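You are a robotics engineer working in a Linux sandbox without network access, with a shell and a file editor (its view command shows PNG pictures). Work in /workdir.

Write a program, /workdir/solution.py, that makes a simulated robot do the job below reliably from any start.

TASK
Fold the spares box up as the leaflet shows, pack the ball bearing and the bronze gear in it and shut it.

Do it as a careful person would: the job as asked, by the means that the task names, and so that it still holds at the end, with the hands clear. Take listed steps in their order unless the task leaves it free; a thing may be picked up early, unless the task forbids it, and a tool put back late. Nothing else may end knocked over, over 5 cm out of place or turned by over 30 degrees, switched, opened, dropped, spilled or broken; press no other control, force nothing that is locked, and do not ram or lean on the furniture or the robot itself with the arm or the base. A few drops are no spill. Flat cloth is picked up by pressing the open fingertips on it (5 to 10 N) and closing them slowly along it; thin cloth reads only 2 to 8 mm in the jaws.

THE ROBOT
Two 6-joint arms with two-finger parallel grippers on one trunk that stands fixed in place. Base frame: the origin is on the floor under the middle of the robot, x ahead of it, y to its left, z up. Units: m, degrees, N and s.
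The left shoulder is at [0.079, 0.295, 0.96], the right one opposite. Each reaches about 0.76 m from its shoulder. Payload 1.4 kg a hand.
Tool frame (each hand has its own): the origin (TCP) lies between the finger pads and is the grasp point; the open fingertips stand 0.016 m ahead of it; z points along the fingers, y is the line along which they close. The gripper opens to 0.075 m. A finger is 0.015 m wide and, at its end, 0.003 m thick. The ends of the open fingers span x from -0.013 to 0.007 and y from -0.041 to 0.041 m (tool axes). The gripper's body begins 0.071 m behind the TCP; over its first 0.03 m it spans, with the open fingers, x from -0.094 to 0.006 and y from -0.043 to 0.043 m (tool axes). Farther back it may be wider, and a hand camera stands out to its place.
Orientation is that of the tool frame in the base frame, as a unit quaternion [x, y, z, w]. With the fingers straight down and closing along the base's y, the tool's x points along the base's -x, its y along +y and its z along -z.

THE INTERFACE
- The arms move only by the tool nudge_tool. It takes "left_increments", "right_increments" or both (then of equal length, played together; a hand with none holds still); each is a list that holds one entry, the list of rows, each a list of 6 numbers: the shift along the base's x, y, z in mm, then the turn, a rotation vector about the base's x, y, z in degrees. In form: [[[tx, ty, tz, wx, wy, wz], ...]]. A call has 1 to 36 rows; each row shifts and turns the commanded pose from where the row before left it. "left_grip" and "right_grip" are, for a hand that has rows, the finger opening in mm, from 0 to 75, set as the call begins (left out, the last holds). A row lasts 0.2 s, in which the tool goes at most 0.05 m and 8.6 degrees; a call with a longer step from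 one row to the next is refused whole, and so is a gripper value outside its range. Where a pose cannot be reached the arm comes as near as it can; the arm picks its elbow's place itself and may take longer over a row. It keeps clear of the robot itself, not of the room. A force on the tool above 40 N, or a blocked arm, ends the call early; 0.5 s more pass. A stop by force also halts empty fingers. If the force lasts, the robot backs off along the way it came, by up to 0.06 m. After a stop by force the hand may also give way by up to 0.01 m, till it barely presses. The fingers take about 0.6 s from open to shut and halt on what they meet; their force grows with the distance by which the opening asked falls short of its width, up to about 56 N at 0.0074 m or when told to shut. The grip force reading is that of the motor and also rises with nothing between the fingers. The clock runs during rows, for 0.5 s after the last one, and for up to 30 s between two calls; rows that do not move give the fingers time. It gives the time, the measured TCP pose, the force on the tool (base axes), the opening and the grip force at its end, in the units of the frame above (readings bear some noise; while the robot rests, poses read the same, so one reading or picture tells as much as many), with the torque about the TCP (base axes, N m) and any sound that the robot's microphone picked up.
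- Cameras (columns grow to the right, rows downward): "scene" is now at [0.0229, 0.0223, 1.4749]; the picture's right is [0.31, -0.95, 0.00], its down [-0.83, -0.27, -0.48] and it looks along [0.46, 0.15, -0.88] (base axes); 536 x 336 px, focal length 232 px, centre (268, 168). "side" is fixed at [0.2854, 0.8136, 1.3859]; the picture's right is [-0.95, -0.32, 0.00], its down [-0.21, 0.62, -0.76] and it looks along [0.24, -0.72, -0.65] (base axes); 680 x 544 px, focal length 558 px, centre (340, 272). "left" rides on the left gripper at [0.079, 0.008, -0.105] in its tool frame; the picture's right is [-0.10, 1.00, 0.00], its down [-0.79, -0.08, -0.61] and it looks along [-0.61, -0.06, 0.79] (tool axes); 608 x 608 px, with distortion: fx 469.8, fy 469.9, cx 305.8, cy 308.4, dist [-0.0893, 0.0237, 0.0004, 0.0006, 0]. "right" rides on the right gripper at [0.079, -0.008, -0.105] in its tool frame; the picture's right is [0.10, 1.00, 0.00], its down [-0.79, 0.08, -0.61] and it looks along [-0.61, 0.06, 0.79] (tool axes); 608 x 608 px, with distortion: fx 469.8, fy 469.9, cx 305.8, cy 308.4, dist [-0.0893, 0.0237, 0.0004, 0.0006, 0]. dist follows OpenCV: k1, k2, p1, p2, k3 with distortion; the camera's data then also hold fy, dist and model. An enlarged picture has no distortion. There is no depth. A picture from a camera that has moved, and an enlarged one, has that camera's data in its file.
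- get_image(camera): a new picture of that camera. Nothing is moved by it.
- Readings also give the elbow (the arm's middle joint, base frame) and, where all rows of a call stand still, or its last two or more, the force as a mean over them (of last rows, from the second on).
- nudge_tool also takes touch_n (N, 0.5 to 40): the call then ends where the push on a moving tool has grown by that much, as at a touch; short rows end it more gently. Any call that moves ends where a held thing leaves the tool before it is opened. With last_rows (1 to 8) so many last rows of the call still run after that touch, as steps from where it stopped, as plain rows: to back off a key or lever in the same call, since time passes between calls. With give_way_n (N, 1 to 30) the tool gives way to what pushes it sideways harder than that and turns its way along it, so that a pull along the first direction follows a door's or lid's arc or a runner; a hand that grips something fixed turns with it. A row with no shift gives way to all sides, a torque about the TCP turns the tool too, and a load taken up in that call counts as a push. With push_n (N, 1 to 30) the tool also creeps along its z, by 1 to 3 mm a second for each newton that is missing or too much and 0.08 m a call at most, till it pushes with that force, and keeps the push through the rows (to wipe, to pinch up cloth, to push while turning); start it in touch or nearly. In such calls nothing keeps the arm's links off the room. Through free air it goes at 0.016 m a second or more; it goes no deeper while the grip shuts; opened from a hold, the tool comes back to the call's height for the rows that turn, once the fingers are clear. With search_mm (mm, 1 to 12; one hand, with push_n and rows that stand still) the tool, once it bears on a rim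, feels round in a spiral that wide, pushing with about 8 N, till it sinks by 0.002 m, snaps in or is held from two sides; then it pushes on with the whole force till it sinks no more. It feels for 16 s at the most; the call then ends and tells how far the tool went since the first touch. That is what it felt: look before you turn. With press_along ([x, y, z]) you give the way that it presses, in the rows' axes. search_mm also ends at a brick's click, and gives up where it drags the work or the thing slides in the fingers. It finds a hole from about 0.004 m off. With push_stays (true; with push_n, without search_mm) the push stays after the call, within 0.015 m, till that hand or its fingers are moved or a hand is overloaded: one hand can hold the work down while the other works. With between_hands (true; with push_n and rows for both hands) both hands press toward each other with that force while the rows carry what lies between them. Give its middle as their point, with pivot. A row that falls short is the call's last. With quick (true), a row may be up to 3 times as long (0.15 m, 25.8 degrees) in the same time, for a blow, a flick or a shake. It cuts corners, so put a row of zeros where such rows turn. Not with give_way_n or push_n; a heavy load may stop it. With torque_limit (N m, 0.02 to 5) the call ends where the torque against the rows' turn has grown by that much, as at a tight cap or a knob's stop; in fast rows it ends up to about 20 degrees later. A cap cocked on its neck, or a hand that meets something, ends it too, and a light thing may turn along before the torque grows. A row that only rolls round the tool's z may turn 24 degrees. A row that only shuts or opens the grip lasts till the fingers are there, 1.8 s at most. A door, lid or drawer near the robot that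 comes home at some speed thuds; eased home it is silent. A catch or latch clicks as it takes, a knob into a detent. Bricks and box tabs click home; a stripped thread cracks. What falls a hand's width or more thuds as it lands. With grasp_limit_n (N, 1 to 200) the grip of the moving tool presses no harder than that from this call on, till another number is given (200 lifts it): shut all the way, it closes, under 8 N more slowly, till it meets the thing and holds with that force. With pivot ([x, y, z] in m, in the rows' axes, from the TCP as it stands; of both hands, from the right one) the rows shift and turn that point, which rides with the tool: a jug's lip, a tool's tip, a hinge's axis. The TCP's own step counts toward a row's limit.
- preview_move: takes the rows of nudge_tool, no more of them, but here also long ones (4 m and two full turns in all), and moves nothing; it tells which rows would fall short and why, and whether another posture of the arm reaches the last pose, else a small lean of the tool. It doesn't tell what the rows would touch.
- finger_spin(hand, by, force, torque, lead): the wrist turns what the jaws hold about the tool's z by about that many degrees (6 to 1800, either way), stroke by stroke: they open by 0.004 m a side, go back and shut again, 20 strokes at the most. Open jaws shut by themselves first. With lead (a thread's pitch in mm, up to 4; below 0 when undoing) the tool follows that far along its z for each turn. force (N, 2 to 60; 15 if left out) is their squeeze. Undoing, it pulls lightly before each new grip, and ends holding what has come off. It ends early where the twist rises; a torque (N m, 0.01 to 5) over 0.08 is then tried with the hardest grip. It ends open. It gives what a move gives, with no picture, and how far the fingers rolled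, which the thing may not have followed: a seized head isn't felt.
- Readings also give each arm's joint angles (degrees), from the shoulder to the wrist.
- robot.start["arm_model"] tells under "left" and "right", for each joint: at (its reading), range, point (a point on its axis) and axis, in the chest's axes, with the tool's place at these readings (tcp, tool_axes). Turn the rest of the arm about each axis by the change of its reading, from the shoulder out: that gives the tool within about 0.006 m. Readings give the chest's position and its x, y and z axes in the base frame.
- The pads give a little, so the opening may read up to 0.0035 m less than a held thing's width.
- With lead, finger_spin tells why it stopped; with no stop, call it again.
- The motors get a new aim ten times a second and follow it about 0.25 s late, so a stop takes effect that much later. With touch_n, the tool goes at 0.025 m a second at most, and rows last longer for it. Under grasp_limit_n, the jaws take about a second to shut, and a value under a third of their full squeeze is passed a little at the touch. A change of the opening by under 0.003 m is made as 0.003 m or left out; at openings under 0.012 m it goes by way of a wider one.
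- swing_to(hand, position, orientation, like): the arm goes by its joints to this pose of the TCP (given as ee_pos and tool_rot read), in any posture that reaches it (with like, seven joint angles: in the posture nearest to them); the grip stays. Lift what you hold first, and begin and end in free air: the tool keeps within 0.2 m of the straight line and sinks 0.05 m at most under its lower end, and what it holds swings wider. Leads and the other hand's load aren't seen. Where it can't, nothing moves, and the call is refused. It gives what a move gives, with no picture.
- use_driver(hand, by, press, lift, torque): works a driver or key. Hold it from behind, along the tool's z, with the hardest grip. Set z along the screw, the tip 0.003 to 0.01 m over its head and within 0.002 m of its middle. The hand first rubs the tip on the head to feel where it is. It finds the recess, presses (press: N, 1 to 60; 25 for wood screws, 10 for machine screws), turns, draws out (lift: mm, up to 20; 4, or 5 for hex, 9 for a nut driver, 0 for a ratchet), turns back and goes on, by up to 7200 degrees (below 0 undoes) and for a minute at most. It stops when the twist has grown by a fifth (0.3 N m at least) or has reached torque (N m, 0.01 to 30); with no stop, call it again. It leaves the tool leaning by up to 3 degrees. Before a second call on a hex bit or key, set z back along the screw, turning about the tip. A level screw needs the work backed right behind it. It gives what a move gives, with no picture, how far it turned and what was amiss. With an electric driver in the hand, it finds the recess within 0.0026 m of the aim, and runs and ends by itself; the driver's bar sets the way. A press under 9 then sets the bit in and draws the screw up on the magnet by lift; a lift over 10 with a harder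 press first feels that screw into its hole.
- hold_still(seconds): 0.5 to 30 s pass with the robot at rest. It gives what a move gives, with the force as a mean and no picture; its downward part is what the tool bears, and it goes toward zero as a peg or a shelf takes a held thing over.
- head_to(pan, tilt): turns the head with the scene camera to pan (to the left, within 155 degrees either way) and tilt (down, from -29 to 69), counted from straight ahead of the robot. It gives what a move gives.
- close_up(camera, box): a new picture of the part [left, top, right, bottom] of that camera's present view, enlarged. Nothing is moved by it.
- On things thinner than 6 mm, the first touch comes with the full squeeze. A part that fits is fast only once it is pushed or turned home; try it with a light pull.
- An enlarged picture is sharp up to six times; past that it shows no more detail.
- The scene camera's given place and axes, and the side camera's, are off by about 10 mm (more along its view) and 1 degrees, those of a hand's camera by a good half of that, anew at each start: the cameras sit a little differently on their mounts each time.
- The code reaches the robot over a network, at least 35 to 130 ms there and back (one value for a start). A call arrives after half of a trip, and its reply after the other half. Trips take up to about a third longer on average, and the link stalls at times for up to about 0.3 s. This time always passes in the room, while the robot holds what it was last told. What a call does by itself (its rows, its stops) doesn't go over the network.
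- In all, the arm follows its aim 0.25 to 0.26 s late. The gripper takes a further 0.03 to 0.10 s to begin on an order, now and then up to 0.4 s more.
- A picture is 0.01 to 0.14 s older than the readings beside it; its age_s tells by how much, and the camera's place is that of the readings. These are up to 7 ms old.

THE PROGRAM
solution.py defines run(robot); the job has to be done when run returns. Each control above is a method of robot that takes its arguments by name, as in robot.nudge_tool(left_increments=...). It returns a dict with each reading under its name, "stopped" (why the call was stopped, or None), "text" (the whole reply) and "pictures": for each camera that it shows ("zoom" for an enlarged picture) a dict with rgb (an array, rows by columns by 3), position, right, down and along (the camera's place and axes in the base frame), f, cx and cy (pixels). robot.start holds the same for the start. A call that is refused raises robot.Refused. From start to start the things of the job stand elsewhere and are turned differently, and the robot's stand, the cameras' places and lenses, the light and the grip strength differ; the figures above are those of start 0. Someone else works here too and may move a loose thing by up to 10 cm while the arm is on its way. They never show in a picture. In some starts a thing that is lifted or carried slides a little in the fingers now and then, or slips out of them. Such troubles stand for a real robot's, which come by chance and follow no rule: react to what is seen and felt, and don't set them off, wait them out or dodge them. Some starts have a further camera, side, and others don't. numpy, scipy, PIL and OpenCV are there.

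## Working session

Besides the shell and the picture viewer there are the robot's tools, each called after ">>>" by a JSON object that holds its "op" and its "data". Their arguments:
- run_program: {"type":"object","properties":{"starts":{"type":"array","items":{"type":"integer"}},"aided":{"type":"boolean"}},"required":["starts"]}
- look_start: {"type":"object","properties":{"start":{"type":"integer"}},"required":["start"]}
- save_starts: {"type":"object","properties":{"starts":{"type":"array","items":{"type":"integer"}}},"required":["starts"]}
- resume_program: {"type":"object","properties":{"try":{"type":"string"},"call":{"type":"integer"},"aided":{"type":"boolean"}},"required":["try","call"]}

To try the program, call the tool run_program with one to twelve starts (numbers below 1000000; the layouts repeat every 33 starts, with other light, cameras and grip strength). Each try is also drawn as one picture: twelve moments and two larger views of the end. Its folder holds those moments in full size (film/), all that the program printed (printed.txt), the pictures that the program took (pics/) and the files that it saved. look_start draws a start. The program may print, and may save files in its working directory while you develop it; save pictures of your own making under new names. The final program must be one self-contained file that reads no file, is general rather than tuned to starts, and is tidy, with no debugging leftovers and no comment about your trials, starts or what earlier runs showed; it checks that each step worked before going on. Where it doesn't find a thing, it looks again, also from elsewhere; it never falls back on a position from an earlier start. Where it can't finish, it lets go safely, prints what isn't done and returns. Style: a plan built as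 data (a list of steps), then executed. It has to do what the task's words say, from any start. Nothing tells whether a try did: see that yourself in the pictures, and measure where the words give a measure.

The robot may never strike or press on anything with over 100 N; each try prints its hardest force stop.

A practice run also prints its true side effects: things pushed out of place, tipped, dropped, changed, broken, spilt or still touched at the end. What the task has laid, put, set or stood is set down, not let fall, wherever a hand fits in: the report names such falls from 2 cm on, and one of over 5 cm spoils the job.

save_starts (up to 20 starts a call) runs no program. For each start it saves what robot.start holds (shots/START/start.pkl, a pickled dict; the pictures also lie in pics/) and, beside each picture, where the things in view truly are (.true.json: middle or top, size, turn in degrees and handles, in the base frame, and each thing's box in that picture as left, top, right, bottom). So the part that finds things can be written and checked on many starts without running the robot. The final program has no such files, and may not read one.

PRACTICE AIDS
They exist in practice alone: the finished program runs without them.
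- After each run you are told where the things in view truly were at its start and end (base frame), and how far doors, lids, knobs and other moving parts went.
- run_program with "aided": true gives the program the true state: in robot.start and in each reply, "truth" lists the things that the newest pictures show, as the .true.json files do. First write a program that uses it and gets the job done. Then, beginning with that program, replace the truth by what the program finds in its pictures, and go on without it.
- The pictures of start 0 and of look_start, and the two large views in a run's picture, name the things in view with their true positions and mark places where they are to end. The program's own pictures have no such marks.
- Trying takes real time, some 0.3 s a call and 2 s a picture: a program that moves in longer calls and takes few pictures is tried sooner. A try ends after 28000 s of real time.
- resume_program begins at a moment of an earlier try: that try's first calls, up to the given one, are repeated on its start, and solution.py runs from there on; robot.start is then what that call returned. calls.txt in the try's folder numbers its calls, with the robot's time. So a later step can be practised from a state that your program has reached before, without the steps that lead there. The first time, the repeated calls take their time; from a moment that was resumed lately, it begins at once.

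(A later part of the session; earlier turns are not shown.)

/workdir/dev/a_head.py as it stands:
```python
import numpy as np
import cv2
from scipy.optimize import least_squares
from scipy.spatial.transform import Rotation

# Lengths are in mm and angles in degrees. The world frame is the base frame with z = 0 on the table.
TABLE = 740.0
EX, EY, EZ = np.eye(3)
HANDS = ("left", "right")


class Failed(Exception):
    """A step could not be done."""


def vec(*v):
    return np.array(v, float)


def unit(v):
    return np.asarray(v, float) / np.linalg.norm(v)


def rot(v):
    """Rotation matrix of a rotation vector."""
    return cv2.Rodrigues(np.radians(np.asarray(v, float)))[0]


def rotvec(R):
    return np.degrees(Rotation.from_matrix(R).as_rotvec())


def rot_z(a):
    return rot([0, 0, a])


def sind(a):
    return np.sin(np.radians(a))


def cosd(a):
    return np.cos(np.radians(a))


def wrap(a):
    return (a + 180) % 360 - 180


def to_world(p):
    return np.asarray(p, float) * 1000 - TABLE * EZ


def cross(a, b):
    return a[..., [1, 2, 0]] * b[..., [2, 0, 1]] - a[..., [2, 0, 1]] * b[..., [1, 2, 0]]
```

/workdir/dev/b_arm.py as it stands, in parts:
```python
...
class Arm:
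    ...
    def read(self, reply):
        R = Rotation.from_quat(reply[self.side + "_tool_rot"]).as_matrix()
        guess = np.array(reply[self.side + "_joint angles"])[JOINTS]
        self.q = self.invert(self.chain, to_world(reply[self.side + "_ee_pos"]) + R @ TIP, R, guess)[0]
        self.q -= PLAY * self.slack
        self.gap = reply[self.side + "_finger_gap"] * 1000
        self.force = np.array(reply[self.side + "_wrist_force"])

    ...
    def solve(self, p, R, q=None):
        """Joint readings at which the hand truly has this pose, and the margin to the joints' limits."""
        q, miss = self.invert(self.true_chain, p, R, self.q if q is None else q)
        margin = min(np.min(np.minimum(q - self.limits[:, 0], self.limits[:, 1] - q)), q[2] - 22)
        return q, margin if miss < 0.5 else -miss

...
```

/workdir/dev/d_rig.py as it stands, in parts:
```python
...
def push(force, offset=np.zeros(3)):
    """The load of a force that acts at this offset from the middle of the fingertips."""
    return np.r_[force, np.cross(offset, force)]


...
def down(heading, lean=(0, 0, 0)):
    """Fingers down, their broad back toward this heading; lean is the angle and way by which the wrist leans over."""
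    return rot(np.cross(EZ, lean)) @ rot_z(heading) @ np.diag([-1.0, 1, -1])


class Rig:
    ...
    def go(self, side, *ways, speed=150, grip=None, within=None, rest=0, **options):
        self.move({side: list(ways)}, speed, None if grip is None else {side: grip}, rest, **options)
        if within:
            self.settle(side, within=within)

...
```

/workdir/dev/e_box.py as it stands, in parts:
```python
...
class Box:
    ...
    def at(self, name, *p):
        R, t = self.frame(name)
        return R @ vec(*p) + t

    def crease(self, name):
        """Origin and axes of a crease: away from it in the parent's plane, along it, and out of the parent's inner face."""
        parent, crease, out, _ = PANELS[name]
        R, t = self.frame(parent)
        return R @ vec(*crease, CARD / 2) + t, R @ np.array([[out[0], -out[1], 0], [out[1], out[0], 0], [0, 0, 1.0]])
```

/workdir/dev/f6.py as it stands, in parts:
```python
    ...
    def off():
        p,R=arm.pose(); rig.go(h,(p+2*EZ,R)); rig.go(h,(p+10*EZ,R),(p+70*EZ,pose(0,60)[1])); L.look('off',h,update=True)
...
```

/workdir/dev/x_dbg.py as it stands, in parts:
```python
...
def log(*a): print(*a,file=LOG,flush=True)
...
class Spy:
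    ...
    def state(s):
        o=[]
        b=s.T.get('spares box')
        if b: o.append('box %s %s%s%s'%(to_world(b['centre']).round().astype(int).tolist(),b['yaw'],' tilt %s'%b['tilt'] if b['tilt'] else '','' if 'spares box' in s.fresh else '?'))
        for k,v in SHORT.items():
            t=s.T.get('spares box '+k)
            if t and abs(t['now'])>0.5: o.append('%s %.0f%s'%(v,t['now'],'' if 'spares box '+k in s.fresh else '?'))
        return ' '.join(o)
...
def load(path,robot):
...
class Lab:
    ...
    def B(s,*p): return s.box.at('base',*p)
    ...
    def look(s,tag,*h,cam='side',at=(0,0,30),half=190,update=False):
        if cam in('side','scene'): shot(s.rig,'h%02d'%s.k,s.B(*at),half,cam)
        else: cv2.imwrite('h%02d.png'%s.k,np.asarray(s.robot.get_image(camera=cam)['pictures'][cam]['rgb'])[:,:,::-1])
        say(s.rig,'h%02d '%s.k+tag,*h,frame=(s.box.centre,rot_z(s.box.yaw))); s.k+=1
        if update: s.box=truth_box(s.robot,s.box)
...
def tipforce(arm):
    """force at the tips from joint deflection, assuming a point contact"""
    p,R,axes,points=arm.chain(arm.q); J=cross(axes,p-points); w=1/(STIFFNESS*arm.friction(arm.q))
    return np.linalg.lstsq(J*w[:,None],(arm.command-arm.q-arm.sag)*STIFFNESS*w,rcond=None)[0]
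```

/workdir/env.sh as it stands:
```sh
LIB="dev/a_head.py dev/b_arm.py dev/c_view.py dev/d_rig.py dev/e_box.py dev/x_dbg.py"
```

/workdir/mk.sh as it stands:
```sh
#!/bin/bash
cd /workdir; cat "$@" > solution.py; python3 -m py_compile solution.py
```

```bash
cd /workdir; cat dev/c_view.py dev/e_box.py dev/x_dbg.py dev/f8.py
```

```text
# ---------------------------------------------------------------- pictures

class View:
    """A picture with its camera: place p and axes R (right, down, along) in the world."""

    def __init__(self, picture):
        self.rgb = np.asarray(picture["rgb"])
        self.p = to_world(picture["position"])
        self.R = Rotation.from_matrix(np.c_[picture["right"], picture["down"], picture["along"]]).as_matrix()
        self.f = vec(picture["f"], picture.get("fy") or picture["f"])
        self.centre = vec(picture["cx"], picture["cy"])
        self.dist = np.array(picture["dist"] if picture.get("dist") is not None else [0] * 5, float)
        self.smooth = cv2.GaussianBlur(self.rgb.astype(np.float32), (0, 0), 0.7)

    def pixels(self, X):
        """Pixels of points in the camera's frame."""
        depth = np.maximum(X[..., 2], 1)
        x, y = X[..., 0] / depth, X[..., 1] / depth
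        k1, k2, p1, p2, _ = self.dist
        r = np.minimum(x * x + y * y, 1.5)
        g = 1 + k1 * r + k2 * r * r
        x, y = x * g + 2 * p1 * x * y + p2 * (r + 2 * x * x), y * g + p1 * (r + 2 * y * y) + 2 * p2 * x * y
        return np.stack([x, y], -1) * self.f + self.centre

    def project(self, P):
        return self.pixels((P - self.p) @ self.R)

    def sample(self, uv, image=None):
        """Colours at these pixels; NaN outside the picture."""
        uv = np.clip(uv - 0.5, -50, 5000).astype(np.float32)
        return cv2.remap(self.smooth if image is None else image, uv[..., 0], uv[..., 1], cv2.INTER_LINEAR,
                         borderMode=cv2.BORDER_CONSTANT, borderValue=(np.nan,) * 4)


def blueness(rgb):
    return (rgb[..., 2] - rgb[..., 0]) / (rgb.sum(-1) + 30)


# Outline of the flat blank's right half in the box's frame: x to the right side, y toward the lid.
CARD = 3.0
OUTLINE = [[(0, -170.2), (24, -170.2)], [(27, -173.2), (57, -173.2)], [(61, -170.2), (70.6, -170.2), (73.5, -122.5)],
           [(79.9, -90), (79.9, -130.8), (109.5, -130.8), (119.3, -111), (119.3, -74)], [(121.3, -73), (121.3, 73)],
           [(119.3, 74), (119.3, 104.9), (109.3, 124.9), (79.9, 124.9)],
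           [(72, 127.6), (81.1, 130.1), (90.1, 137.8), (99.2, 150.4), (108.4, 168), (108.4, 242.7), (72, 256.2)],
           [(66, 264.5), (55.1, 299), (0, 299)]]


def outline_points(step=3.0):
    """Points on the top face's outline, and the direction of the outline at each."""
    points, ways = [], []
    for line in OUTLINE:
        for a, b in zip(np.array(line[:-1]), np.array(line[1:])):
            length, way = np.linalg.norm(b - a), unit(b - a)
            for t in np.linspace(2, length - 2, max(2, int(length / step))):
                x, y = a + t * way
                points += [(x, y, CARD), (-x, y, CARD)]
                ways += [(way[0], way[1], 0), (way[0], -way[1], 0)]
    return np.array(points), np.array(ways)


def find_edges(view, X, ways, reach):
    """Card-to-table edges near the outline points X (camera frame): pixels, normals, which were found."""
    uv = view.pixels(X)
    along = view.pixels(X + ways) - uv
    normal = np.c_[-along[:, 1], along[:, 0]] / (np.linalg.norm(along, axis=1)[:, None] + 1e-9)
    steps = np.arange(-reach - 6, reach + 6.1, 0.5)
    rgb = view.sample(uv[:, None] + steps[None, :, None] * normal[:, None])
    blue, tint = rgb[..., 2] - rgb[..., 0], blueness(rgb)
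    plausible = (tint[:, 6:-18] > 0.08) & (np.minimum(tint[:, 18:-6], tint[:, 24:]) < -0.04)
    drop = np.where(plausible, np.nan_to_num(blue[:, 10:-14] - blue[:, 14:-10]), 0)
    best = np.argmax(drop * (1 - 0.3 * np.abs(steps[12:-12]) / reach), 1)
    rows = np.arange(len(best))
    found = (drop[rows, best] > 10) & (X[:, 2] > 30) & (best > 0) & (best < drop.shape[1] - 1)
    shift = steps[12:-12][best]
    if reach <= 4:
        level = np.nan_to_num(blue - 0.5 * blue[rows, best + 5][:, None])
        away = np.where((level[:, :-1] > 0) & (level[:, 1:] <= 0), np.abs(steps[:-1] - shift[:, None]), 99)
        k = away.argmin(1)
        found &= away[rows, k] < 3
        shift = steps[k] + 0.5 * level[rows, k] / (level[rows, k] - level[rows, k + 1] + 1e-9)
    return uv + shift[:, None] * normal, normal, found


def locate_camera(view, points, ways, about, reaches=(40, 30, 20, 12, 8, 4, 3, 3)):
    """Move the view's camera till the outline (world frame) lies on the edges. Gives the fit's covariance or None."""
    for reach in reaches:
        target, normal, found = find_edges(view, (points - view.p) @ view.R, ways @ view.R, reach)
        if found.sum() < 40:
            return None
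        target, normal = target[found], normal[found]
        sigma = max(reach / 5, 0.5)
        for _ in range(4):
            X = (points[found] - view.p) @ view.R
            uv = view.pixels(X)
            miss = ((target - uv) * normal).sum(1)
            slope = np.stack([((view.pixels(X + 0.01 * e) - uv) * normal).sum(1) * 100 for e in np.eye(3)], 1)
            J = -np.c_[slope, np.radians(cross(X - about, slope))]
            weight = 1 / (sigma ** 2 + miss ** 2)
            H = J.T @ (J * weight[:, None]) + np.diag([1 / 10 ** 2] * 3 + [1 / 3 ** 2] * 3) * (10 if reach > 10 else 1)
            step = np.linalg.solve(H, J.T @ (weight * miss))
            pivot = view.p + view.R @ (about + step[:3])
            view.R = view.R @ rot(step[3:])
            view.p = pivot - view.R @ about
    close = np.abs(miss) < 1.2
    return np.linalg.inv(H) if close.sum() >= 60 and close.mean() > 0.7 else None


def find_fingertips(views, expected):
    """The two fingertips' ends in pictures of one hand camera: what stays dark while the background changes."""
    bright = np.max([v.smooth.max(2) for v in views], 0)
    tips = []
    for u, v in expected.astype(int):
        patch = cv2.resize(bright[v - 50:v + 70, u - 55:u + 55], None, fx=4, fy=4, interpolation=cv2.INTER_LINEAR)
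        finger, ground = np.percentile(patch[-120:], 12), np.percentile(patch[:80], 30)
        count, labels, stats, _ = cv2.connectedComponentsWithStats((patch < (finger + ground) / 2).astype(np.uint8))
        if count < 2:
            return None
        blob = labels == 1 + np.argmax(stats[1:, cv2.CC_STAT_AREA])
        top = np.flatnonzero(blob.sum(1) >= 6)[0]
        columns = np.flatnonzero(blob[min(top + 16, len(blob) - 1)])
        if top == 0 or not 25 < len(columns) < 70:
            return None
        tips.append((u - 55 + (columns.mean() + 0.5) / 4, v - 50 + top / 4))
    return np.array(tips)


# ---------------------------------------------------------------- the box

def mirrored(half):
    return half + [(-x, y) for x, y in half[::-1]]


# Panels of the flat blank: parent, a point on the crease, the direction away from the crease, and the outline.
PANELS = {
    "base": (None, (0, 0), (1, 0), mirrored([(76.4, -76.5), (76.4, 76.6)])),
    "front wall": ("base", (0, -76.5), (0, -1), mirrored([(78, -76.5), (78, -121.6)])),
    "wall top": ("front wall", (0, -121.6), (0, -1), mirrored([(73.5, -121.6), (73.5, -128.3)])),
    "inner wall": ("wall top", (0, -128.3), (0, -1), mirrored(
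        [(73.2, -128.3), (70.6, -170.2), (60, -170.2), (57, -173.2), (27, -173.2), (24, -170.2)])),
    "back wall": ("base", (0, 76.6), (0, 1), mirrored([(76, 76.6), (76, 121.6)])),
    "lid": ("back wall", (0, 121.6), (0, 1), mirrored([(72, 121.6), (72, 264.5)])),
    "lid flap": ("lid", (0, 264.5), (0, 1), mirrored([(66, 264.5), (55.1, 299)])),
}
for hand, way in (("right", 1), ("left", -1)):
    for name, parent, crease, out, shape in (
            ("side", "base", (76.4, 0), (1, 0), [(76.4, -73.2), (121.3, -73.2), (121.3, 73.2), (76.4, 73.2)]),
            ("front ear", hand + " side", (99.6, -73.2), (0, -1),
             [(79.9, -73.2), (79.9, -130.8), (109.5, -130.8), (119.3, -111), (119.3, -73.2)]),
            ("back ear", hand + " side", (99.6, 73.2), (0, 1),
             [(79.9, 73.2), (79.9, 124.9), (109.3, 124.9), (119.3, 104.9), (119.3, 73.2)]),
            ("lid wing", "lid", (72, 192), (1, 0),
             [(72, 127.6), (81.1, 130.1), (90.1, 137.8), (99.2, 150.4), (108.4, 168), (108.4, 242.7), (72, 256.2)])):
        PANELS[hand + " " + name] = (parent, (way * crease[0], crease[1]), (way * out[0], out[1]),
                                     [(way * x, y) for x, y in shape])


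class Box:
    """Where the box lies, and how far each crease is folded."""

    def __init__(self, centre, yaw, angles=None):
        self.centre, self.yaw = vec(centre[0], centre[1], 0), yaw
        self.angles = {name: 0.0 for name in PANELS} | (angles or {})

    def folded(self, angles):
        return Box(self.centre, self.yaw, self.angles | angles)

    def frame(self, name):
        """R, t that take a panel's points from the flat blank to the world."""
        parent, crease, out, _ = PANELS[name]
        if parent is None:
            return rot_z(self.yaw), self.centre
        R, t = self.frame(parent)
        turn, pivot = rot(self.angles[name] * vec(out[1], -out[0], 0)), vec(*crease, CARD / 2)
        return R @ turn, t + R @ (pivot - turn @ pivot)

    def at(self, name, *p):
        R, t = self.frame(name)
        return R @ vec(*p) + t

    def crease(self, name):
        """Origin and axes of a crease: away from it in the parent's plane, along it, and out of the parent's inner face."""
        parent, crease, out, _ = PANELS[name]
        R, t = self.frame(parent)
        return R @ vec(*crease, CARD / 2) + t, R @ np.array([[out[0], -out[1], 0], [out[1], out[0], 0], [0, 0, 1.0]])


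import pickle, copy, os
np.set_printoptions(precision=1, suppress=True, linewidth=200)
LOG=open('log.txt','w')
def log(*a): print(*a,file=LOG,flush=True)
LOC={'spares box':(0,0),'spares box lid':(0,193.2),'spares box inner wall':(0,-150.8),'spares box front wall':(0,-99.1),'spares box back wall':(0,99.2),'spares box lid flap':(0,282.5),'spares box left side':(-99.2,0),'spares box right side':(99.2,0),'spares box wall top':(0,-125.1),'spares box left back ear':(-99,98.7),'spares box right back ear':(99,98.7),'spares box left front ear':(-99,-101.7),'spares box right front ear':(99,-101.7),'spares box left lid wing':(-89,196.2),'spares box right lid wing':(89,196.2)}
def truth_flat(truth):
    T={t['name']:t for t in truth}
    A=np.array([complex(*LOC[k]) for k in LOC if k in T]); B=np.array([complex(*T[k]['centre'][:2]) for k in LOC if k in T])*1000
    yaw=np.angle(((B-B.mean())*np.conj(A-A.mean())).sum()); c=B.mean()-A.mean()*np.exp(1j*yaw)
    return vec(c.real,c.imag,0),np.degrees(yaw)
SHORT={'right side':'RS','left side':'LS','right back ear':'RBE','left back ear':'LBE','right front ear':'RFE','left front ear':'LFE','front wall':'FW','wall top':'TOP','inner wall':'IW','back wall':'BW','lid':'LID','lid flap':'FLAP','right lid wing':'RW','left lid wing':'LW'}
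class Spy:
    """wraps robot: counts calls, keeps truth"""
    def __init__(s,robot,n=0): s.r=robot; s.start=robot.start; s.n=n; s.T={}; s.take(robot.start)
    def take(s,r):
        s.fresh=set()
        for t in r.get('truth') or []: s.T[t['name']]=t; s.fresh.add(t['name'])
        if 'clock' in r: s.clock=r['clock']
        for l in r['text'].split('\n'):
            if any(w in l.lower() for w in('sound','heard','click','thud','microph')): log('   ##',l)
    def __getattr__(s,name):
        def f(**kw):
            r=getattr(s.r,name)(**kw); s.n+=1; s.take(r)
            if r.get('stopped'): log('   ## STOPPED',r['stopped'])
            return r
        return f
    def state(s):
        o=[]
        b=s.T.get('spares box')
        if b: o.append('box %s %s%s%s'%(to_world(b['centre']).round().astype(int).tolist(),b['yaw'],' tilt %s'%b['tilt'] if b['tilt'] else '','' if 'spares box' in s.fresh else '?'))
        for k,v in SHORT.items():
            t=s.T.get('spares box '+k)
            if t and abs(t['now'])>0.5: o.append('%s %.0f%s'%(v,t['now'],'' if 'spares box '+k in s.fresh else '?'))
        return ' '.join(o)
def say(rig,tag,*sides,frame=None):
    o=[]
    for h in sides:
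        a=rig.arms[h]; p,R=a.pose(); e=p-a.goal[0] if a.goal else p*0
        if frame is not None: p=frame[1].T@(p-frame[0]); e=frame[1].T@e
        o.append('%s p%s e%s F%s g%.1f'%(h[0].upper(),p,e,a.force,a.gap))
    log('%3d %5.1f'%(rig.robot.n,rig.robot.clock),tag,*o,rig.robot.state())
def shot(rig,name,P=None,half=150,cam='side'):
    if P is None: p=rig.robot.get_image(camera=cam)['pictures'][cam]
    else:
        v=rig.side if cam=='side' else rig.scene
        u,w=v.project(P); H,W=v.rgb.shape[:2]; hw=half*v.f[0]/((P-v.p)@v.R[:,2]); hh=hw*H/W
        u=np.clip(u,hw,W-hw); w=np.clip(w,hh,H-hh)
        p=rig.robot.close_up(camera=cam,box=[int(u-hw),int(w-hh),int(u+hw),int(w+hh)])['pictures']['zoom']
    cv2.imwrite(name+'.png',np.asarray(p['rgb'])[:,:,::-1]); return p
def save(obj,rig,name):
    r=rig.robot; rig.robot=None
    def strip(o): return o
    import io
    class P(pickle.Pickler):
        def reducer_override(s,o):
            if type(o).__name__ in CLASSES and not isinstance(o,type): return (list,(),None,iter(['@',type(o).__name__,o.__dict__]))
            return NotImplemented
    with open(name+'.pkl','wb') as f: P(f).dump((obj,r.n,r.T))
    rig.robot=r; log('== saved',name,'at call',r.n)
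CLASSES=('Arm','View','Rig','Box','Job')
def load(path,robot):
    obj,n,T=pickle.load(open(path,'rb')); memo={}
    def fix(o):
        if isinstance(o,list) and len(o)==3 and isinstance(o[0],str) and o[0]=='@':
            if id(o) not in memo:
                c=globals()[o[1]]; x=c.__new__(c); memo[id(o)]=x; x.__dict__.update(fix(o[2]))
            return memo[id(o)]
        if isinstance(o,dict): return {k:fix(v) for k,v in o.items()}
        if isinstance(o,list): return [fix(v) for v in o]
        if isinstance(o,tuple): return tuple(fix(v) for v in o)
        return o
    spy=Spy(robot,n); spy.T={**T,**spy.T}
    return fix(obj),spy
def truth_box(spy,old=None):
    """Box from the newest truth"""
    T=spy.T; ang={k:T['spares box '+k]['now'] for k in PANELS if 'spares box '+k in T}
    b=Box((0,0),0,ang); A=[];B=[]
    for k in PANELS:
        n='spares box'+('' if k=='base' else ' '+k)
        if n in spy.fresh:
            x,y=LOC[n]; p=b.at(k,x,y,1.5); A.append(complex(*p[:2])); B.append(complex(*T[n]['centre'][:2])*1000)
    A=np.array(A);B=np.array(B)
    if len(A)<4: return old
    yaw=np.angle(((B-B.mean())*np.conj(A-A.mean())).sum()); c=B.mean()-A.mean()*np.exp(1j*yaw)
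    return Box((c.real,c.imag),np.degrees(yaw),ang)
class Lab:
    def __init__(s,robot,path):
        s.rig,s.robot=load('/workdir/runs/'+path+'.pkl',robot); s.rig.robot=s.robot; s.k=0
        for a in s.rig.arms.values():
            if a.goal and len(a.goal[2])==3: a.goal=(*a.goal[:2],push(a.goal[2]))
            if a.tips_seen: a.tips_seen[0].rgb=a.tips_seen[0].smooth=None
        s.box=getattr(s.rig,'box',None) or Box(s.rig.c,s.rig.yaw)
    def B(s,*p): return s.box.at('base',*p)
    def D(s,*p): return rot_z(s.box.yaw)@vec(*p)
    def look(s,tag,*h,cam='side',at=(0,0,30),half=190,update=False):
        if cam in('side','scene'): shot(s.rig,'h%02d'%s.k,s.B(*at),half,cam)
        else: cv2.imwrite('h%02d.png'%s.k,np.asarray(s.robot.get_image(camera=cam)['pictures'][cam]['rgb'])[:,:,::-1])
        say(s.rig,'h%02d '%s.k+tag,*h,frame=(s.box.centre,rot_z(s.box.yaw))); s.k+=1
        if update: s.box=truth_box(s.robot,s.box)
    def save(s,name): s.rig.box=s.box; save(s.rig,s.rig,name)
    def resync(s,n):
        """use an older pickle at a later call: put the commands at known places"""
        s.robot.n=n; r=s.robot.hold_still(seconds=0.5); s.rig.note(r)
        for h,a in s.rig.arms.items():
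            p=np.array(r[h+'_ee_pos'])+[0,0,0.005]; r2=s.robot.swing_to(hand=h,position=p.tolist(),orientation=list(r[h+'_tool_rot'])); s.rig.note(r2)
            R=Rotation.from_quat(r[h+'_tool_rot']).as_matrix()
            a.command=a.invert(a.chain,to_world(p)+R@TIP,R,a.q)[0]; a.wanted=a.q.copy(); a.offset=a.command-a.q; a.goal=None
        s.robot.get_image(camera='side'); s.box=truth_box(s.robot,s.box)
def tipforce(arm):
    """force at the tips from joint deflection, assuming a point contact"""
    p,R,axes,points=arm.chain(arm.q); J=cross(axes,p-points); w=1/(STIFFNESS*arm.friction(arm.q))
    return np.linalg.lstsq(J*w[:,None],(arm.command-arm.q-arm.sag)*STIFFNESS*w,rcond=None)[0]
def run(robot):
    L=Lab(robot,'017_start6/drag'); L.resync(149); rig=L.rig; robot=L.robot; h='left'; arm=rig.arms[h]
    wall,sgn,lean='left side',90,14
    # bring the blank nearer: drag with closed fingers, logging friction
    R=down(-30,vec(-10,5,0)); P=L.B(0,45,4)
    rig.go(h,(P+90*EZ,R),(P+5*EZ,R),grip=0,within=2,grasp_limit_n=200); rig.go(h,(P,R),(P,R,push(-15*EZ)),speed=12); log('pressed',tipforce(arm))
    for i in range(1,6): rig.go(h,(P-20*i*EX,R,push(-15*EZ)),speed=30); log('drag',arm.pose()[0]-arm.goal[0],tipforce(arm))
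    p=arm.pose()[0]; rig.go(h,(p,R),(p+90*EZ,R)); L.look('dragged',h,update=True); L.save('a')
    o,C=L.box.crease(wall)
    def pose(roll,gap,ax=-24,f=19,z=3.,fx=0):
        R=C@rot([0,-roll,0])@down(sgn,vec(0,-lean*np.sign(sgn),0)); y=R[:,1]*np.sign(R[:,1]@C[:,0])
        return o+C@vec(ax,-20*np.sign(sgn),z)+y*gap/2,R,push(-f*EZ-fx*C[:,0],-y*gap/2)
    def st(tag=''):
        p,R=arm.pose(); y=R[:,1]*np.sign(R[:,1]@C[:,0]); a,b=[C.T@(p+s*y*arm.gap/2-o)+[0,0,1.5] for s in(-1,1)]
        robot.get_image(camera=h); th=robot.T['spares box '+wall]['now']
        log(robot.n,tag,'A%.1f,%.1f B%.1f,%.1f F%.0f,%.0f G%.0f th%.0f'%(a[0],a[2],b[0],b[2],-(C.T@arm.force)[0],arm.force[2],rig.reply[h+'_grip_force'],th),C.T@tipforce(arm))
        return th
    def widen(roll,g):
        while arm.gap<g-3:
            s=min(arm.gap+10,g); rig.go(h,pose(roll,s),grip=s)
    rig.go(h,pose(0,55,f=0,z=60),pose(0,55,f=0,z=8),grip=55,within=1.5); rig.go(h,pose(0,55,f=0),pose(0,55),speed=12); st('land')
    rig.go(h,pose(28,55),speed=30); st('rolled')
    for g in (48,42,36,30,26,22): rig.go(h,pose(28,g),grip=g,rest=1); st(g)
    for g in (26,30,36,42,48,55): rig.go(h,pose(28,g),grip=g,rest=1); st(g)
    for t in (5,30):
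        for g in (45,35,24): rig.go(h,pose(28,g),grip=g)
        st('shut'); robot.hold_still(seconds=t); st('held'); widen(28,60); st('open after %d'%t)
    robot.hold_still(seconds=30); st('later')
```

```bash
cd /workdir; ls runs | tail -8; ls pics | head; ls runs/027_start6; cat runs/027_start6/log.txt; cat L M; ls runs/00*/ | head -40
```

```text
020_start6
021_start6
022_start6
023_start6
024_start6
025_start6
026_start6
027_start6
m.png
m2.png
rect.png
scenes0.png
scenes1.png
a.pkl
calls.txt
film
film.png
h00.png
log.txt
pics
printed.txt
solution.py
pressed [  0.8   0.5 -20.4]
drag [16.7 -1.2  0.1] [ -1.7  -0.1 -10.7]
drag [29.8 -2.   0.6] [-3.5 -0.3 -8.5]
drag [29.7 -2.3  0.7] [-3.5 -0.3 -8.3]
drag [30.6 -3.1  1.2] [ -2.9  -0.4 -10.1]
drag [28.4 -3.8  1.3] [-3.4 -0.2 -8.2]
162 229.1 h00 dragged L p[-67.5  26.7  93.1] e[ 1.3  1.7 -2.2] F[ 0.4  0.6 -1.3] g0.0 box [422, 106, 1] -14.0 LS 66
== saved a at call 162
169 land A-16.9,3.8 B38.2,4.9 F-1,25 G0 th66 [  1.4   0.9 -24.9]
171 rolled A-23.8,4.4 B24.0,30.1 F-1,21 G0 th68 [  1.6   0.4 -17.4]
173 48 A-21.1,4.4 B20.8,27.6 F-1,20 G0 th72 [  1.3  -0.3 -17.9]
   ## STOPPED stopped in row 2 (left hand): the force on the tool passed its limit at 40 N (the readings are from after the stop); the commanded pose is now the measured one
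#!/bin/bash
d=$(ls -d /workdir/runs/* | tail -${2:-1} | head -1); echo $d; cat $d/log.txt | tail -${1:-60} | cut -c1-190
#!/bin/bash
# M cols scale idx... : montage of hNN pictures of the latest run
d=$(ls -d /workdir/runs/* | tail -1); c=$1; s=$2; shift 2; python3 /workdir/mont.py /tmp/m.png $c $s $(for i in "$@"; do printf "$d/h%02d.png " $i; done)
runs/002_start0/:
calls.txt
film
film.png
pics
printed.txt
solution.py
z0.png
z1.png
z2.png
z3.png
z4.png

runs/003_start2/:
calls.txt
film
film.png
leaf.png
pics
printed.txt
solution.py
z4.png

runs/004_start2/:
blank0.png
blank1.png
blank2.png
calls.txt
film
film.png
grip0.png
grip1.png
grip2.png
grip3.png
hand0.png
hand1.png
hand2.png
hand3.png
log.pkl
pics
```

View /workdir/start0/pics/000_side.png

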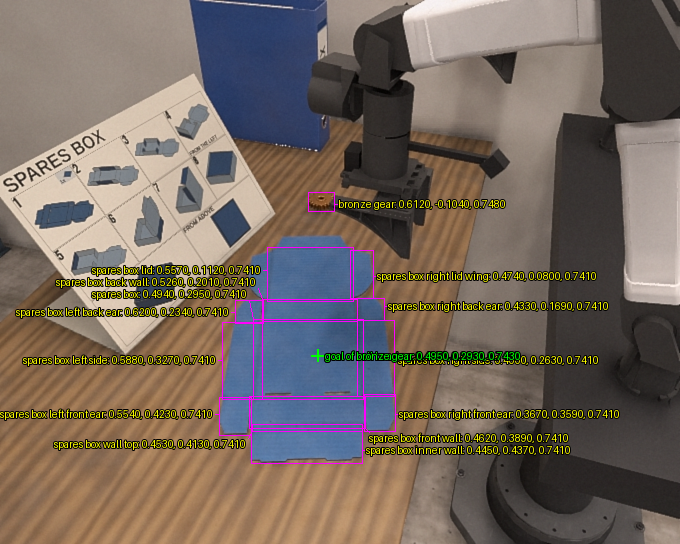

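View /workdir/pics/rect.png

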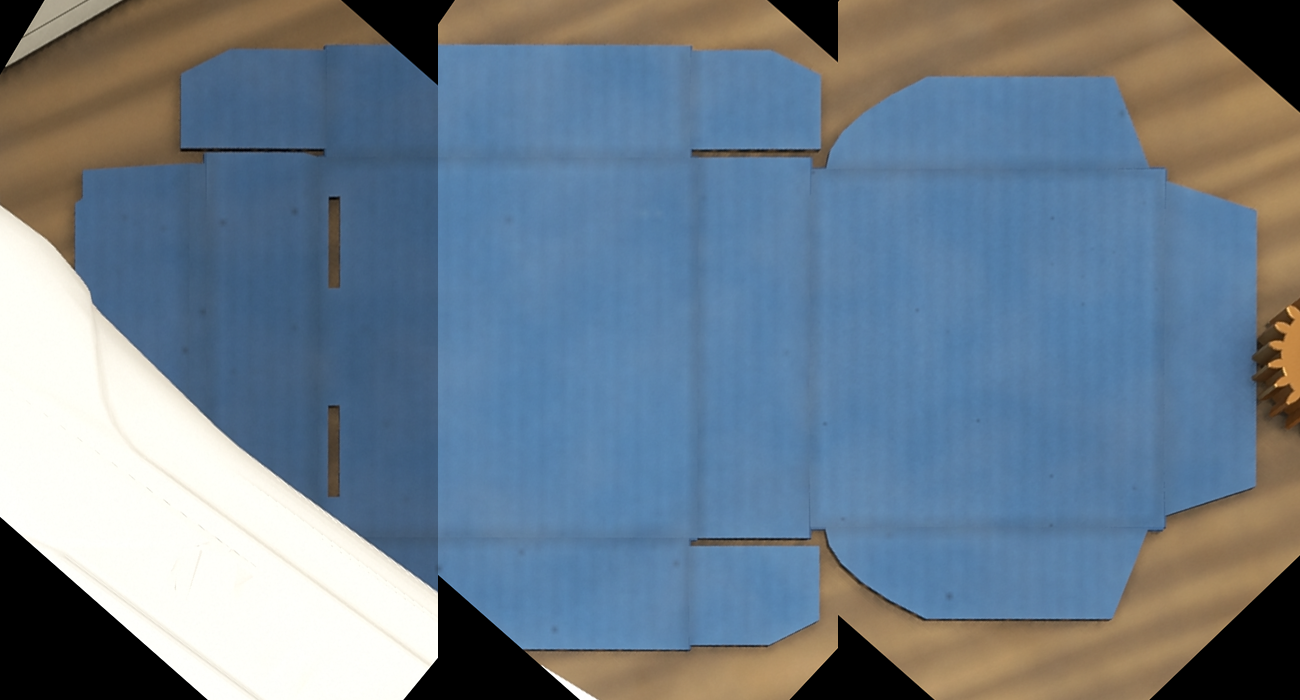

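```bash
cd /workdir; python3 - <<'E'
import json
t=json.load(open('shots/6/pics/000_side.true.json')) if __import__('os').path.exists('shots/6/pics/000_side.true.json') else None
import glob
f=glob.glob('shots/6/**/*.true.json',recursive=True); print(f)
t=json.load(open(f[0]))
for x in (t if isinstance(t,list) else t['things'] if 'things' in t else t):
    print(x)
E
```

```text
['shots/6/pics/000_side.true.json', 'shots/6/pics/000_scene.true.json', 'shots/6/pics/000_right.true.json', 'shots/6/pics/000_left.true.json']
{'name': 'spares box', 'centre': [0.448, 0.044, 0.741], 'size': [0.153, 0.153, 0.003], 'yaw': -16.0, 'tilt': 0, 'foot_top_z': [0.74, 0.743], 'box': [282, 279, 404, 355]}
{'name': 'ball bearing', 'centre': [0.58, -0.178, 0.749], 'size': [0.052, 0.052, 0.018], 'yaw': -97.0, 'tilt': 0, 'foot_top_z': [0.74, 0.758], 'box': [307, 224, 333, 245]}
{'name': 'spares box inside', 'top': [0.449, 0.046, 0.743], 'size': [0.126, 0.116], 'yaw': -16.0}
{'name': 'bronze gear', 'centre': [0.361, -0.182, 0.748], 'size': [0.054, 0.054, 0.016], 'yaw': 30.0, 'tilt': 0, 'foot_top_z': [0.74, 0.756], 'box': [412, 244, 439, 264]}
{'name': 'spares box left side', 'centre': [0.353, 0.072, 0.741], 'moves': 'turns', 'axis': [0.28, 0.96, 0.0], 'pivot': [0.375, 0.066, 0.741], 'now': 0.0, 'shut_open': [90.0, 0.0], 'box': [355, 309, 425, 365]}
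{'name': 'spares box left back ear', 'centre': [0.382, 0.167, 0.741], 'handles': [[0.396, 0.182, 0.741]], 'moves': 'turns', 'axis': [0.96, -0.28, 0.0], 'pivot': [0.374, 0.142, 0.741], 'now': 0.0, 'shut_open': [90.0, 0.0], 'box': [337, 354, 376, 380]}
{'name': 'spares box inner wall', 'centre': [0.406, -0.101, 0.741], 'handles': [[0.402, -0.114, 0.741]], 'moves': 'turns', 'axis': [-0.96, 0.28, 0.0], 'pivot': [0.412, -0.079, 0.741], 'now': 0.0, 'shut_open': [90.0, 0.0], 'box': [352, 257, 429, 294]}
{'name': 'spares box left front ear', 'centre': [0.325, -0.026, 0.741], 'handles': [[0.327, -0.049, 0.741]], 'moves': 'turns', 'axis': [-0.96, 0.28, 0.0], 'pivot': [0.332, 0.002, 0.741], 'now': -0.0, 'shut_open': [90.0, 0.0], 'box': [405, 294, 436, 318]}
{'name': 'spares box wall top', 'centre': [0.413, -0.076, 0.741], 'moves': 'turns', 'axis': [-0.96, 0.28, 0.0], 'pivot': [0.414, -0.073, 0.741], 'now': -0.0, 'shut_open': [90.0, 0.0], 'box': [351, 267, 418, 295]}
{'name': 'spares box front wall', 'centre': [0.42, -0.051, 0.741], 'moves': 'turns', 'axis': [-0.96, 0.28, 0.0], 'pivot': [0.427, -0.029, 0.741], 'now': -0.0, 'shut_open': [90.0, 0.0], 'box': [335, 267, 418, 309]}
{'name': 'spares box back wall', 'centre': [0.477, 0.139, 0.741], 'moves': 'turns', 'axis': [0.96, -0.28, 0.0], 'pivot': [0.47, 0.117, 0.741], 'now': -0.0, 'shut_open': [90.0, 0.0], 'box': [264, 320, 354, 370]}
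{'name': 'spares box left lid wing', 'centre': [0.419, 0.257, 0.741], 'handles': [[0.41, 0.27, 0.741]], 'moves': 'turns', 'axis': [0.28, 0.96, 0.0], 'pivot': [0.434, 0.25, 0.741], 'now': 0.0, 'shut_open': [90.0, 0.0], 'box': [279, 370, 338, 425]}
{'name': 'spares box right front ear', 'centre': [0.515, -0.082, 0.741], 'handles': [[0.504, -0.102, 0.741]], 'moves': 'turns', 'axis': [-0.96, 0.28, 0.0], 'pivot': [0.523, -0.054, 0.741], 'now': -0.0, 'shut_open': [90.0, 0.0], 'box': [316, 260, 351, 279]}
{'name': 'spares box lid', 'centre': [0.503, 0.229, 0.741], 'moves': 'turns', 'axis': [0.96, -0.28, 0.0], 'pivot': [0.483, 0.161, 0.741], 'now': 0.0, 'shut_open': [90.0, 0.0], 'box': [206, 334, 335, 422]}
{'name': 'spares box right side', 'centre': [0.544, 0.016, 0.741], 'moves': 'turns', 'axis': [-0.28, -0.96, 0.0], 'pivot': [0.522, 0.022, 0.741], 'now': 0.0, 'shut_open': [90.0, 0.0], 'box': [263, 272, 334, 319]}
{'name': 'spares box right back ear', 'centre': [0.571, 0.111, 0.741], 'handles': [[0.573, 0.13, 0.741]], 'moves': 'turns', 'axis': [0.96, -0.28, 0.0], 'pivot': [0.565, 0.086, 0.741], 'now': 0.0, 'shut_open': [90.0, 0.0], 'box': [249, 310, 281, 335]}
```

```bash
cd /workdir; cat > dev/g1.py <<'E'
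def run(robot):
    L=Lab(robot,'027_start6/a'); rig=L.rig; robot=L.robot; h='left'; arm=rig.arms[h]
    wall='left side'
    try:
        Rh=down(35,vec(0,-25,0)); P=L.B(40,-15,3)
        rig.go('right',(P+vec(0,-150,120),down(35)),(P+70*EZ,Rh),(P+6*EZ,Rh),grip=0,within=2)
        rig.go('right',(P,Rh),(P,Rh,push(-16*EZ)),speed=12); L.look('hold','right',update=True)
        o,C=L.box.crease(wall)
        R=C@down(90,vec(5,-20,0))
        def pose(th,f=0,r=38):
            n=vec(-sind(th),0,cosd(th)); p=r*vec(cosd(th),0,sind(th))-4.5*n
            if th<90: p=vec(45*cosd(th)+4.5,0,min(36,45*sind(th)-8))
            return o+C@p,R,push(C@n*f)
        def st(tag=''):
            p,_=arm.pose(); a=C.T@(p-o)
            robot.get_image(camera='side'); th=robot.T['spares box '+wall]['now']; F=C.T@tipforce(arm)
            log(robot.n,'%.1f'%robot.clock,tag,a,'th%.1f'%th,F,'M %.2f'%((a[0]*F[2]-a[2]*F[0])/1000),C.T@arm.force,robot.state())
        p0=pose(50)
        rig.go(h,(p0[0]+60*EZ,R),p0,within=2); st('start')
        for top,wait in ((90,0),(90,10),(115,0),(115,10),(140,0),(140,10),(160,0)):
            for th in np.arange(70,top+1,22.5).tolist()+[top]:
                rig.go(h,pose(th,f=min(16,(th-60)*0.16)),speed=40); st('to %d'%th)
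            if wait: robot.hold_still(seconds=wait); st('held')
            if top>=140: L.look('top',h)
            rig.go(h,*[pose(t) for t in np.arange(top,55,-20)],pose(50),speed=60); st('rest after %d %d'%(top,wait))
        robot.hold_still(seconds=20); st('later')
    except Failed as e: log('FAILED',e); L.look('f',h)
E
. env.sh; ./mk.sh $LIB dev/g1.py
```

```text
(no output)
```

>>> {"op": "resume_program", "data": {"try": "027_start6", "call": 162, "aided": true}}

```text
start 6: the program ran to its end; ended at 229 s after 1 calls; force stops 0; side effects: none; picture: runs/028_start6/film.png
truly, at the start (base frame, m): spares box middle [0.448, 0.044, 0.741], turned -16.0 degrees; ball bearing middle [0.58, -0.178, 0.749], turned -97.0 degrees; spares box inside top [0.449, 0.046, 0.743], turned -16.0 degrees; bronze gear middle [0.361, -0.182, 0.748], turned 30.0 degrees; spares box left side middle [0.353, 0.072, 0.741], turned to 0.0 degrees (shut 90.0, open 0.0); spares box left back ear middle [0.382, 0.167, 0.741], turned to 0.0 degrees (shut 90.0, open 0.0); spares box inner wall middle [0.406, -0.101, 0.741], turned to 0.0 degrees (shut 90.0, open 0.0); spares box left front ear middle [0.325, -0.026, 0.741], turned to -0.0 degrees (shut 90.0, open 0.0); spares box wall top middle [0.413, -0.076, 0.741], turned to -0.0 degrees (shut 90.0, open 0.0); spares box front wall middle [0.42, -0.051, 0.741], turned to -0.0 degrees (shut 90.0, open 0.0); spares box back wall middle [0.477, 0.139, 0.741], turned to -0.0 degrees (shut 90.0, open 0.0); spares box left lid wing middle [0.419, 0.257, 0.741], turned to 0.0 degrees (shut 90.0, open 0.0); spares box right front ear middle [0.515, -0.082, 0.741], turned to -0.0 degrees (shut 90.0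, open 0.0); spares box lid middle [0.503, 0.229, 0.741], turned to 0.0 degrees (shut 90.0, open 0.0); spares box right side middle [0.544, 0.016, 0.741], turned to 0.0 degrees (shut 90.0, open 0.0); spares box right back ear middle [0.571, 0.111, 0.741], turned to 0.0 degrees (shut 90.0, open 0.0)
truly, at the end (base frame, m): spares box middle [0.422, 0.106, 0.741], turned -14.0 degrees; ball bearing middle [0.58, -0.178, 0.749], turned -97.0 degrees; spares box inside top [0.423, 0.108, 0.743], turned -14.0 degrees; bronze gear middle [0.361, -0.182, 0.748], turned 30.0 degrees; spares box left side middle [0.339, 0.127, 0.762], turned to 65.7 degrees (shut 90.0, open 0.0); spares box back wall middle [0.447, 0.202, 0.742], turned to 0.1 degrees (shut 90.0, open 0.0); spares box left back ear middle [0.364, 0.223, 0.762], turned to 0.1 degrees (shut 90.0, open 0.0); spares box right side middle [0.518, 0.081, 0.742], turned to 0.3 degrees (shut 90.0, open 0.0); spares box right back ear middle [0.543, 0.177, 0.742], turned to 0.2 degrees (shut 90.0, open 0.0); spares box front wall middle [0.397, 0.01, 0.742], turned to 0.3 degrees (shut 90.0, open 0.0); spares box left front ear middle [0.314, 0.029, 0.762], turned to -0.0 degrees (shut 90.0, open 0.0); spares box lid middle [0.471, 0.293, 0.742], turned to -0.1 degrees (shut 90.0, open 0.0); spares box wall top middle [0.391, -0.015, 0.742], turned to -0.0 degrees (shut 90.0, open 0.0); spares box left lid wing middle [0.385, 0.318, 0.742], turned to 0.1 degrees (shut 90.0, open 0.0); spares box right front ear middle [0.493, -0.017, 0.742], turned to 0.3 degrees (shut 90.0, open 0.0); spares box right lid wing middle [0.558, 0.274, 0.742], turned to 0.1 degrees (shut 90.0, open 0.0)
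truly, parts that move: spares box left side turns from 90 (shut) to 0 (open) degrees: 0 at the start, 0 to 66.4 on the way, 65.7 at the end; spares box left back ear turns from 90 (shut) to 0 (open) degrees: 0 at the start, 0 to 0.2 on the way, 0.1 at the end; spares box inner wall turns from 90 (shut) to 0 (open) degrees: 0 at the start, 0 to 0 on the way, 0 at the end; spares box left front ear turns from 90 (shut) to 0 (open) degrees: -0 at the start, -0 to -0 on the way, -0 at the end; spares box wall top turns from 90 (shut) to 0 (open) degrees: -0 at the start, -0 to -0 on the way, -0 at the end; spares box front wall turns from 90 (shut) to 0 (open) degrees: -0 at the start, -0 to 0.4 on the way, 0.3 at the end; spares box back wall turns from 90 (shut) to 0 (open) degrees: -0 at the start, -0 to 0.1 on the way, 0.1 at the end; spares box left lid wing turns from 90 (shut) to 0 (open) degrees: 0 at the start, 0 to 0.1 on the way, 0.1 at the end
```

```bash
cd /workdir; ./L
```

```text
/workdir/runs/028_start6
FAILED the right hand cannot reach [457. -69. 123.] [27. 59. 40. 86. 88. -4.]
163 229.1 h00 f L p[-11.1  42.6  93.1] e[ 1.3  1.7 -2.2] F[ 0.4  0.6 -1.3] g0.0 box [422, 106, 1] -14.0 LS 66
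```

```bash
cd /workdir; sed -i 's/(P+vec(0,-150,120),down(35))/(P+vec(0,-150,90),Rh)/; s/Rh=down(35,vec(0,-25,0))/Rh=down(45,vec(-8,-25,0))/' dev/g1.py; . env.sh; ./mk.sh $LIB dev/g1.py; cat > off.py <<'E'
"""offline: load a saved rig for IK checks"""
import sys,os
os.chdir('/tmp')
src=''.join(open('/workdir/'+f).read() for f in open('/workdir/env.sh').read().split('"')[1].split())
exec(src)
class Dummy:
    start={'text':''}
def rig_of(path):
    return load('/workdir/runs/'+path+'.pkl',Dummy())[0]
E
python3 - <<'E'
exec(open('/workdir/off.py').read())
rig=rig_of('027_start6/a'); b=rig.box
Rh=down(45,vec(-8,-25,0)); P=b.at('base',40,-15,3)
for p in (P+vec(0,-150,90),P+70*EZ,P): print(rig.arms['right'].solve(p,Rh))
o,C=b.crease('left side'); R=C@down(90,vec(5,-20,0))
for x,z in((33,90),(33,30),(0,38),(-35,15)): print(rig.arms['left'].solve(o+C@vec(x,0,z),R))
print(C)
E
```

```text
(array([ 23. ,  41.5,  80.2,  44.5,  68.9, -17.7]), np.float64(43.45868112873902))
(array([37.8, 63.8, 43.9, 54. , 73.9, -3.1]), np.float64(21.89386295394869))
(array([37.9, 68. , 51.6, 42. , 73.9, -3. ]), np.float64(29.590815371563217))
(array([ 31.6,   8.8, 125.9,  35. ,  74.2, -74.8]), np.float64(43.23328761727723))
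(array([ 31.7,  17.8, 131.9,  20.1,  74.3, -74.6]), np.float64(43.08421175365447))
(array([ 30. ,  22. , 123. ,  25.2,  74. , -76.4]), np.float64(41.640980085105724))
(array([ 28.6,  31.3, 115.1,  24.3,  73.8, -77.8]), np.float64(40.17551424051538))
[[-1.  -0.3  0. ]
 [ 0.3 -1.   0. ]
 [ 0.   0.   1. ]]
```

>>> {"op": "resume_program", "data": {"try": "027_start6", "call": 162, "aided": true}}

```text
start 6: the program ran to its end; ended at 369 s after 98 calls; force stops 0; side effects: none; picture: runs/029_start6/film.png
truly, at the start (base frame, m): spares box middle [0.448, 0.044, 0.741], turned -16.0 degrees; ball bearing middle [0.58, -0.178, 0.749], turned -97.0 degrees; spares box inside top [0.449, 0.046, 0.743], turned -16.0 degrees; bronze gear middle [0.361, -0.182, 0.748], turned 30.0 degrees; spares box left side middle [0.353, 0.072, 0.741], turned to 0.0 degrees (shut 90.0, open 0.0); spares box left back ear middle [0.382, 0.167, 0.741], turned to 0.0 degrees (shut 90.0, open 0.0); spares box inner wall middle [0.406, -0.101, 0.741], turned to 0.0 degrees (shut 90.0, open 0.0); spares box left front ear middle [0.325, -0.026, 0.741], turned to -0.0 degrees (shut 90.0, open 0.0); spares box wall top middle [0.413, -0.076, 0.741], turned to -0.0 degrees (shut 90.0, open 0.0); spares box front wall middle [0.42, -0.051, 0.741], turned to -0.0 degrees (shut 90.0, open 0.0); spares box back wall middle [0.477, 0.139, 0.741], turned to -0.0 degrees (shut 90.0, open 0.0); spares box left lid wing middle [0.419, 0.257, 0.741], turned to 0.0 degrees (shut 90.0, open 0.0); spares box right front ear middle [0.515, -0.082, 0.741], turned to -0.0 degrees (shut 90.0, open 0.0); spares box lid middle [0.503, 0.229, 0.741], turned to 0.0 degrees (shut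 90.0, open 0.0); spares box right side middle [0.544, 0.016, 0.741], turned to 0.0 degrees (shut 90.0, open 0.0); spares box right back ear middle [0.571, 0.111, 0.741], turned to 0.0 degrees (shut 90.0, open 0.0)
truly, at the end (base frame, m): spares box middle [0.349, 0.123, 0.742], turned -29.0 degrees; ball bearing middle [0.58, -0.178, 0.749], turned -97.0 degrees; spares box inside top [0.35, 0.124, 0.743], turned -29.0 degrees; bronze gear middle [0.361, -0.182, 0.748], turned 30.0 degrees; spares box right side middle [0.436, 0.075, 0.742], turned to 0.3 degrees (shut 90.0, open 0.0); spares box left side middle [0.269, 0.166, 0.759], turned to 52.4 degrees (shut 90.0, open 0.0); spares box left front ear middle [0.221, 0.077, 0.759], turned to -0.0 degrees (shut 90.0, open 0.0); spares box right back ear middle [0.483, 0.162, 0.742], turned to 0.2 degrees (shut 90.0, open 0.0); spares box front wall middle [0.301, 0.036, 0.742], turned to 0.0 degrees (shut 90.0, open 0.0); spares box right front ear middle [0.387, -0.014, 0.742], turned to 0.2 degrees (shut 90.0, open 0.0); spares box wall top middle [0.289, 0.013, 0.742], turned to -0.0 degrees (shut 90.0, open 0.0); spares box back wall middle [0.396, 0.21, 0.742], turned to -0.0 degrees (shut 90.0, open 0.0); spares box left back ear middle [0.317, 0.253, 0.759], turned to 0.1 degrees (shut 90.0, open 0.0); spares box inner wall middle [0.276, -0.009, 0.742], turned to 0.0 degrees (shut 90.0, open 0.0); spares box right lid wing middle [0.521, 0.252, 0.742], turned to 0.1 degrees (shut 90.0, open 0.0); spares box lid middle [0.441, 0.293, 0.741], turned to 0.0 degrees (shut 90.0, open 0.0)
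truly, parts that move: spares box left side turns from 90 (shut) to 0 (open) degrees: 0 at the start, 0 to 65.7 on the way, 52.4 at the end; spares box left back ear turns from 90 (shut) to 0 (open) degrees: 0 at the start, 0 to 0.1 on the way, 0.1 at the end; spares box inner wall turns from 90 (shut) to 0 (open) degrees: 0 at the start, 0 to 0 on the way, 0 at the end; spares box left front ear turns from 90 (shut) to 0 (open) degrees: -0 at the start, -0 to -0 on the way, -0 at the end; spares box wall top turns from 90 (shut) to 0 (open) degrees: -0 at the start, -0 to -0 on the way, -0 at the end; spares box front wall turns from 90 (shut) to 0 (open) degrees: -0 at the start, -0 to 0.3 on the way, 0 at the end; spares box back wall turns from 90 (shut) to 0 (open) degrees: -0 at the start, -0 to 0.1 on the way, -0 at the end; spares box left lid wing turns from 90 (shut) to 0 (open) degrees: 0 at the start, 0 to 0.1 on the way, 0.1 at the end
```

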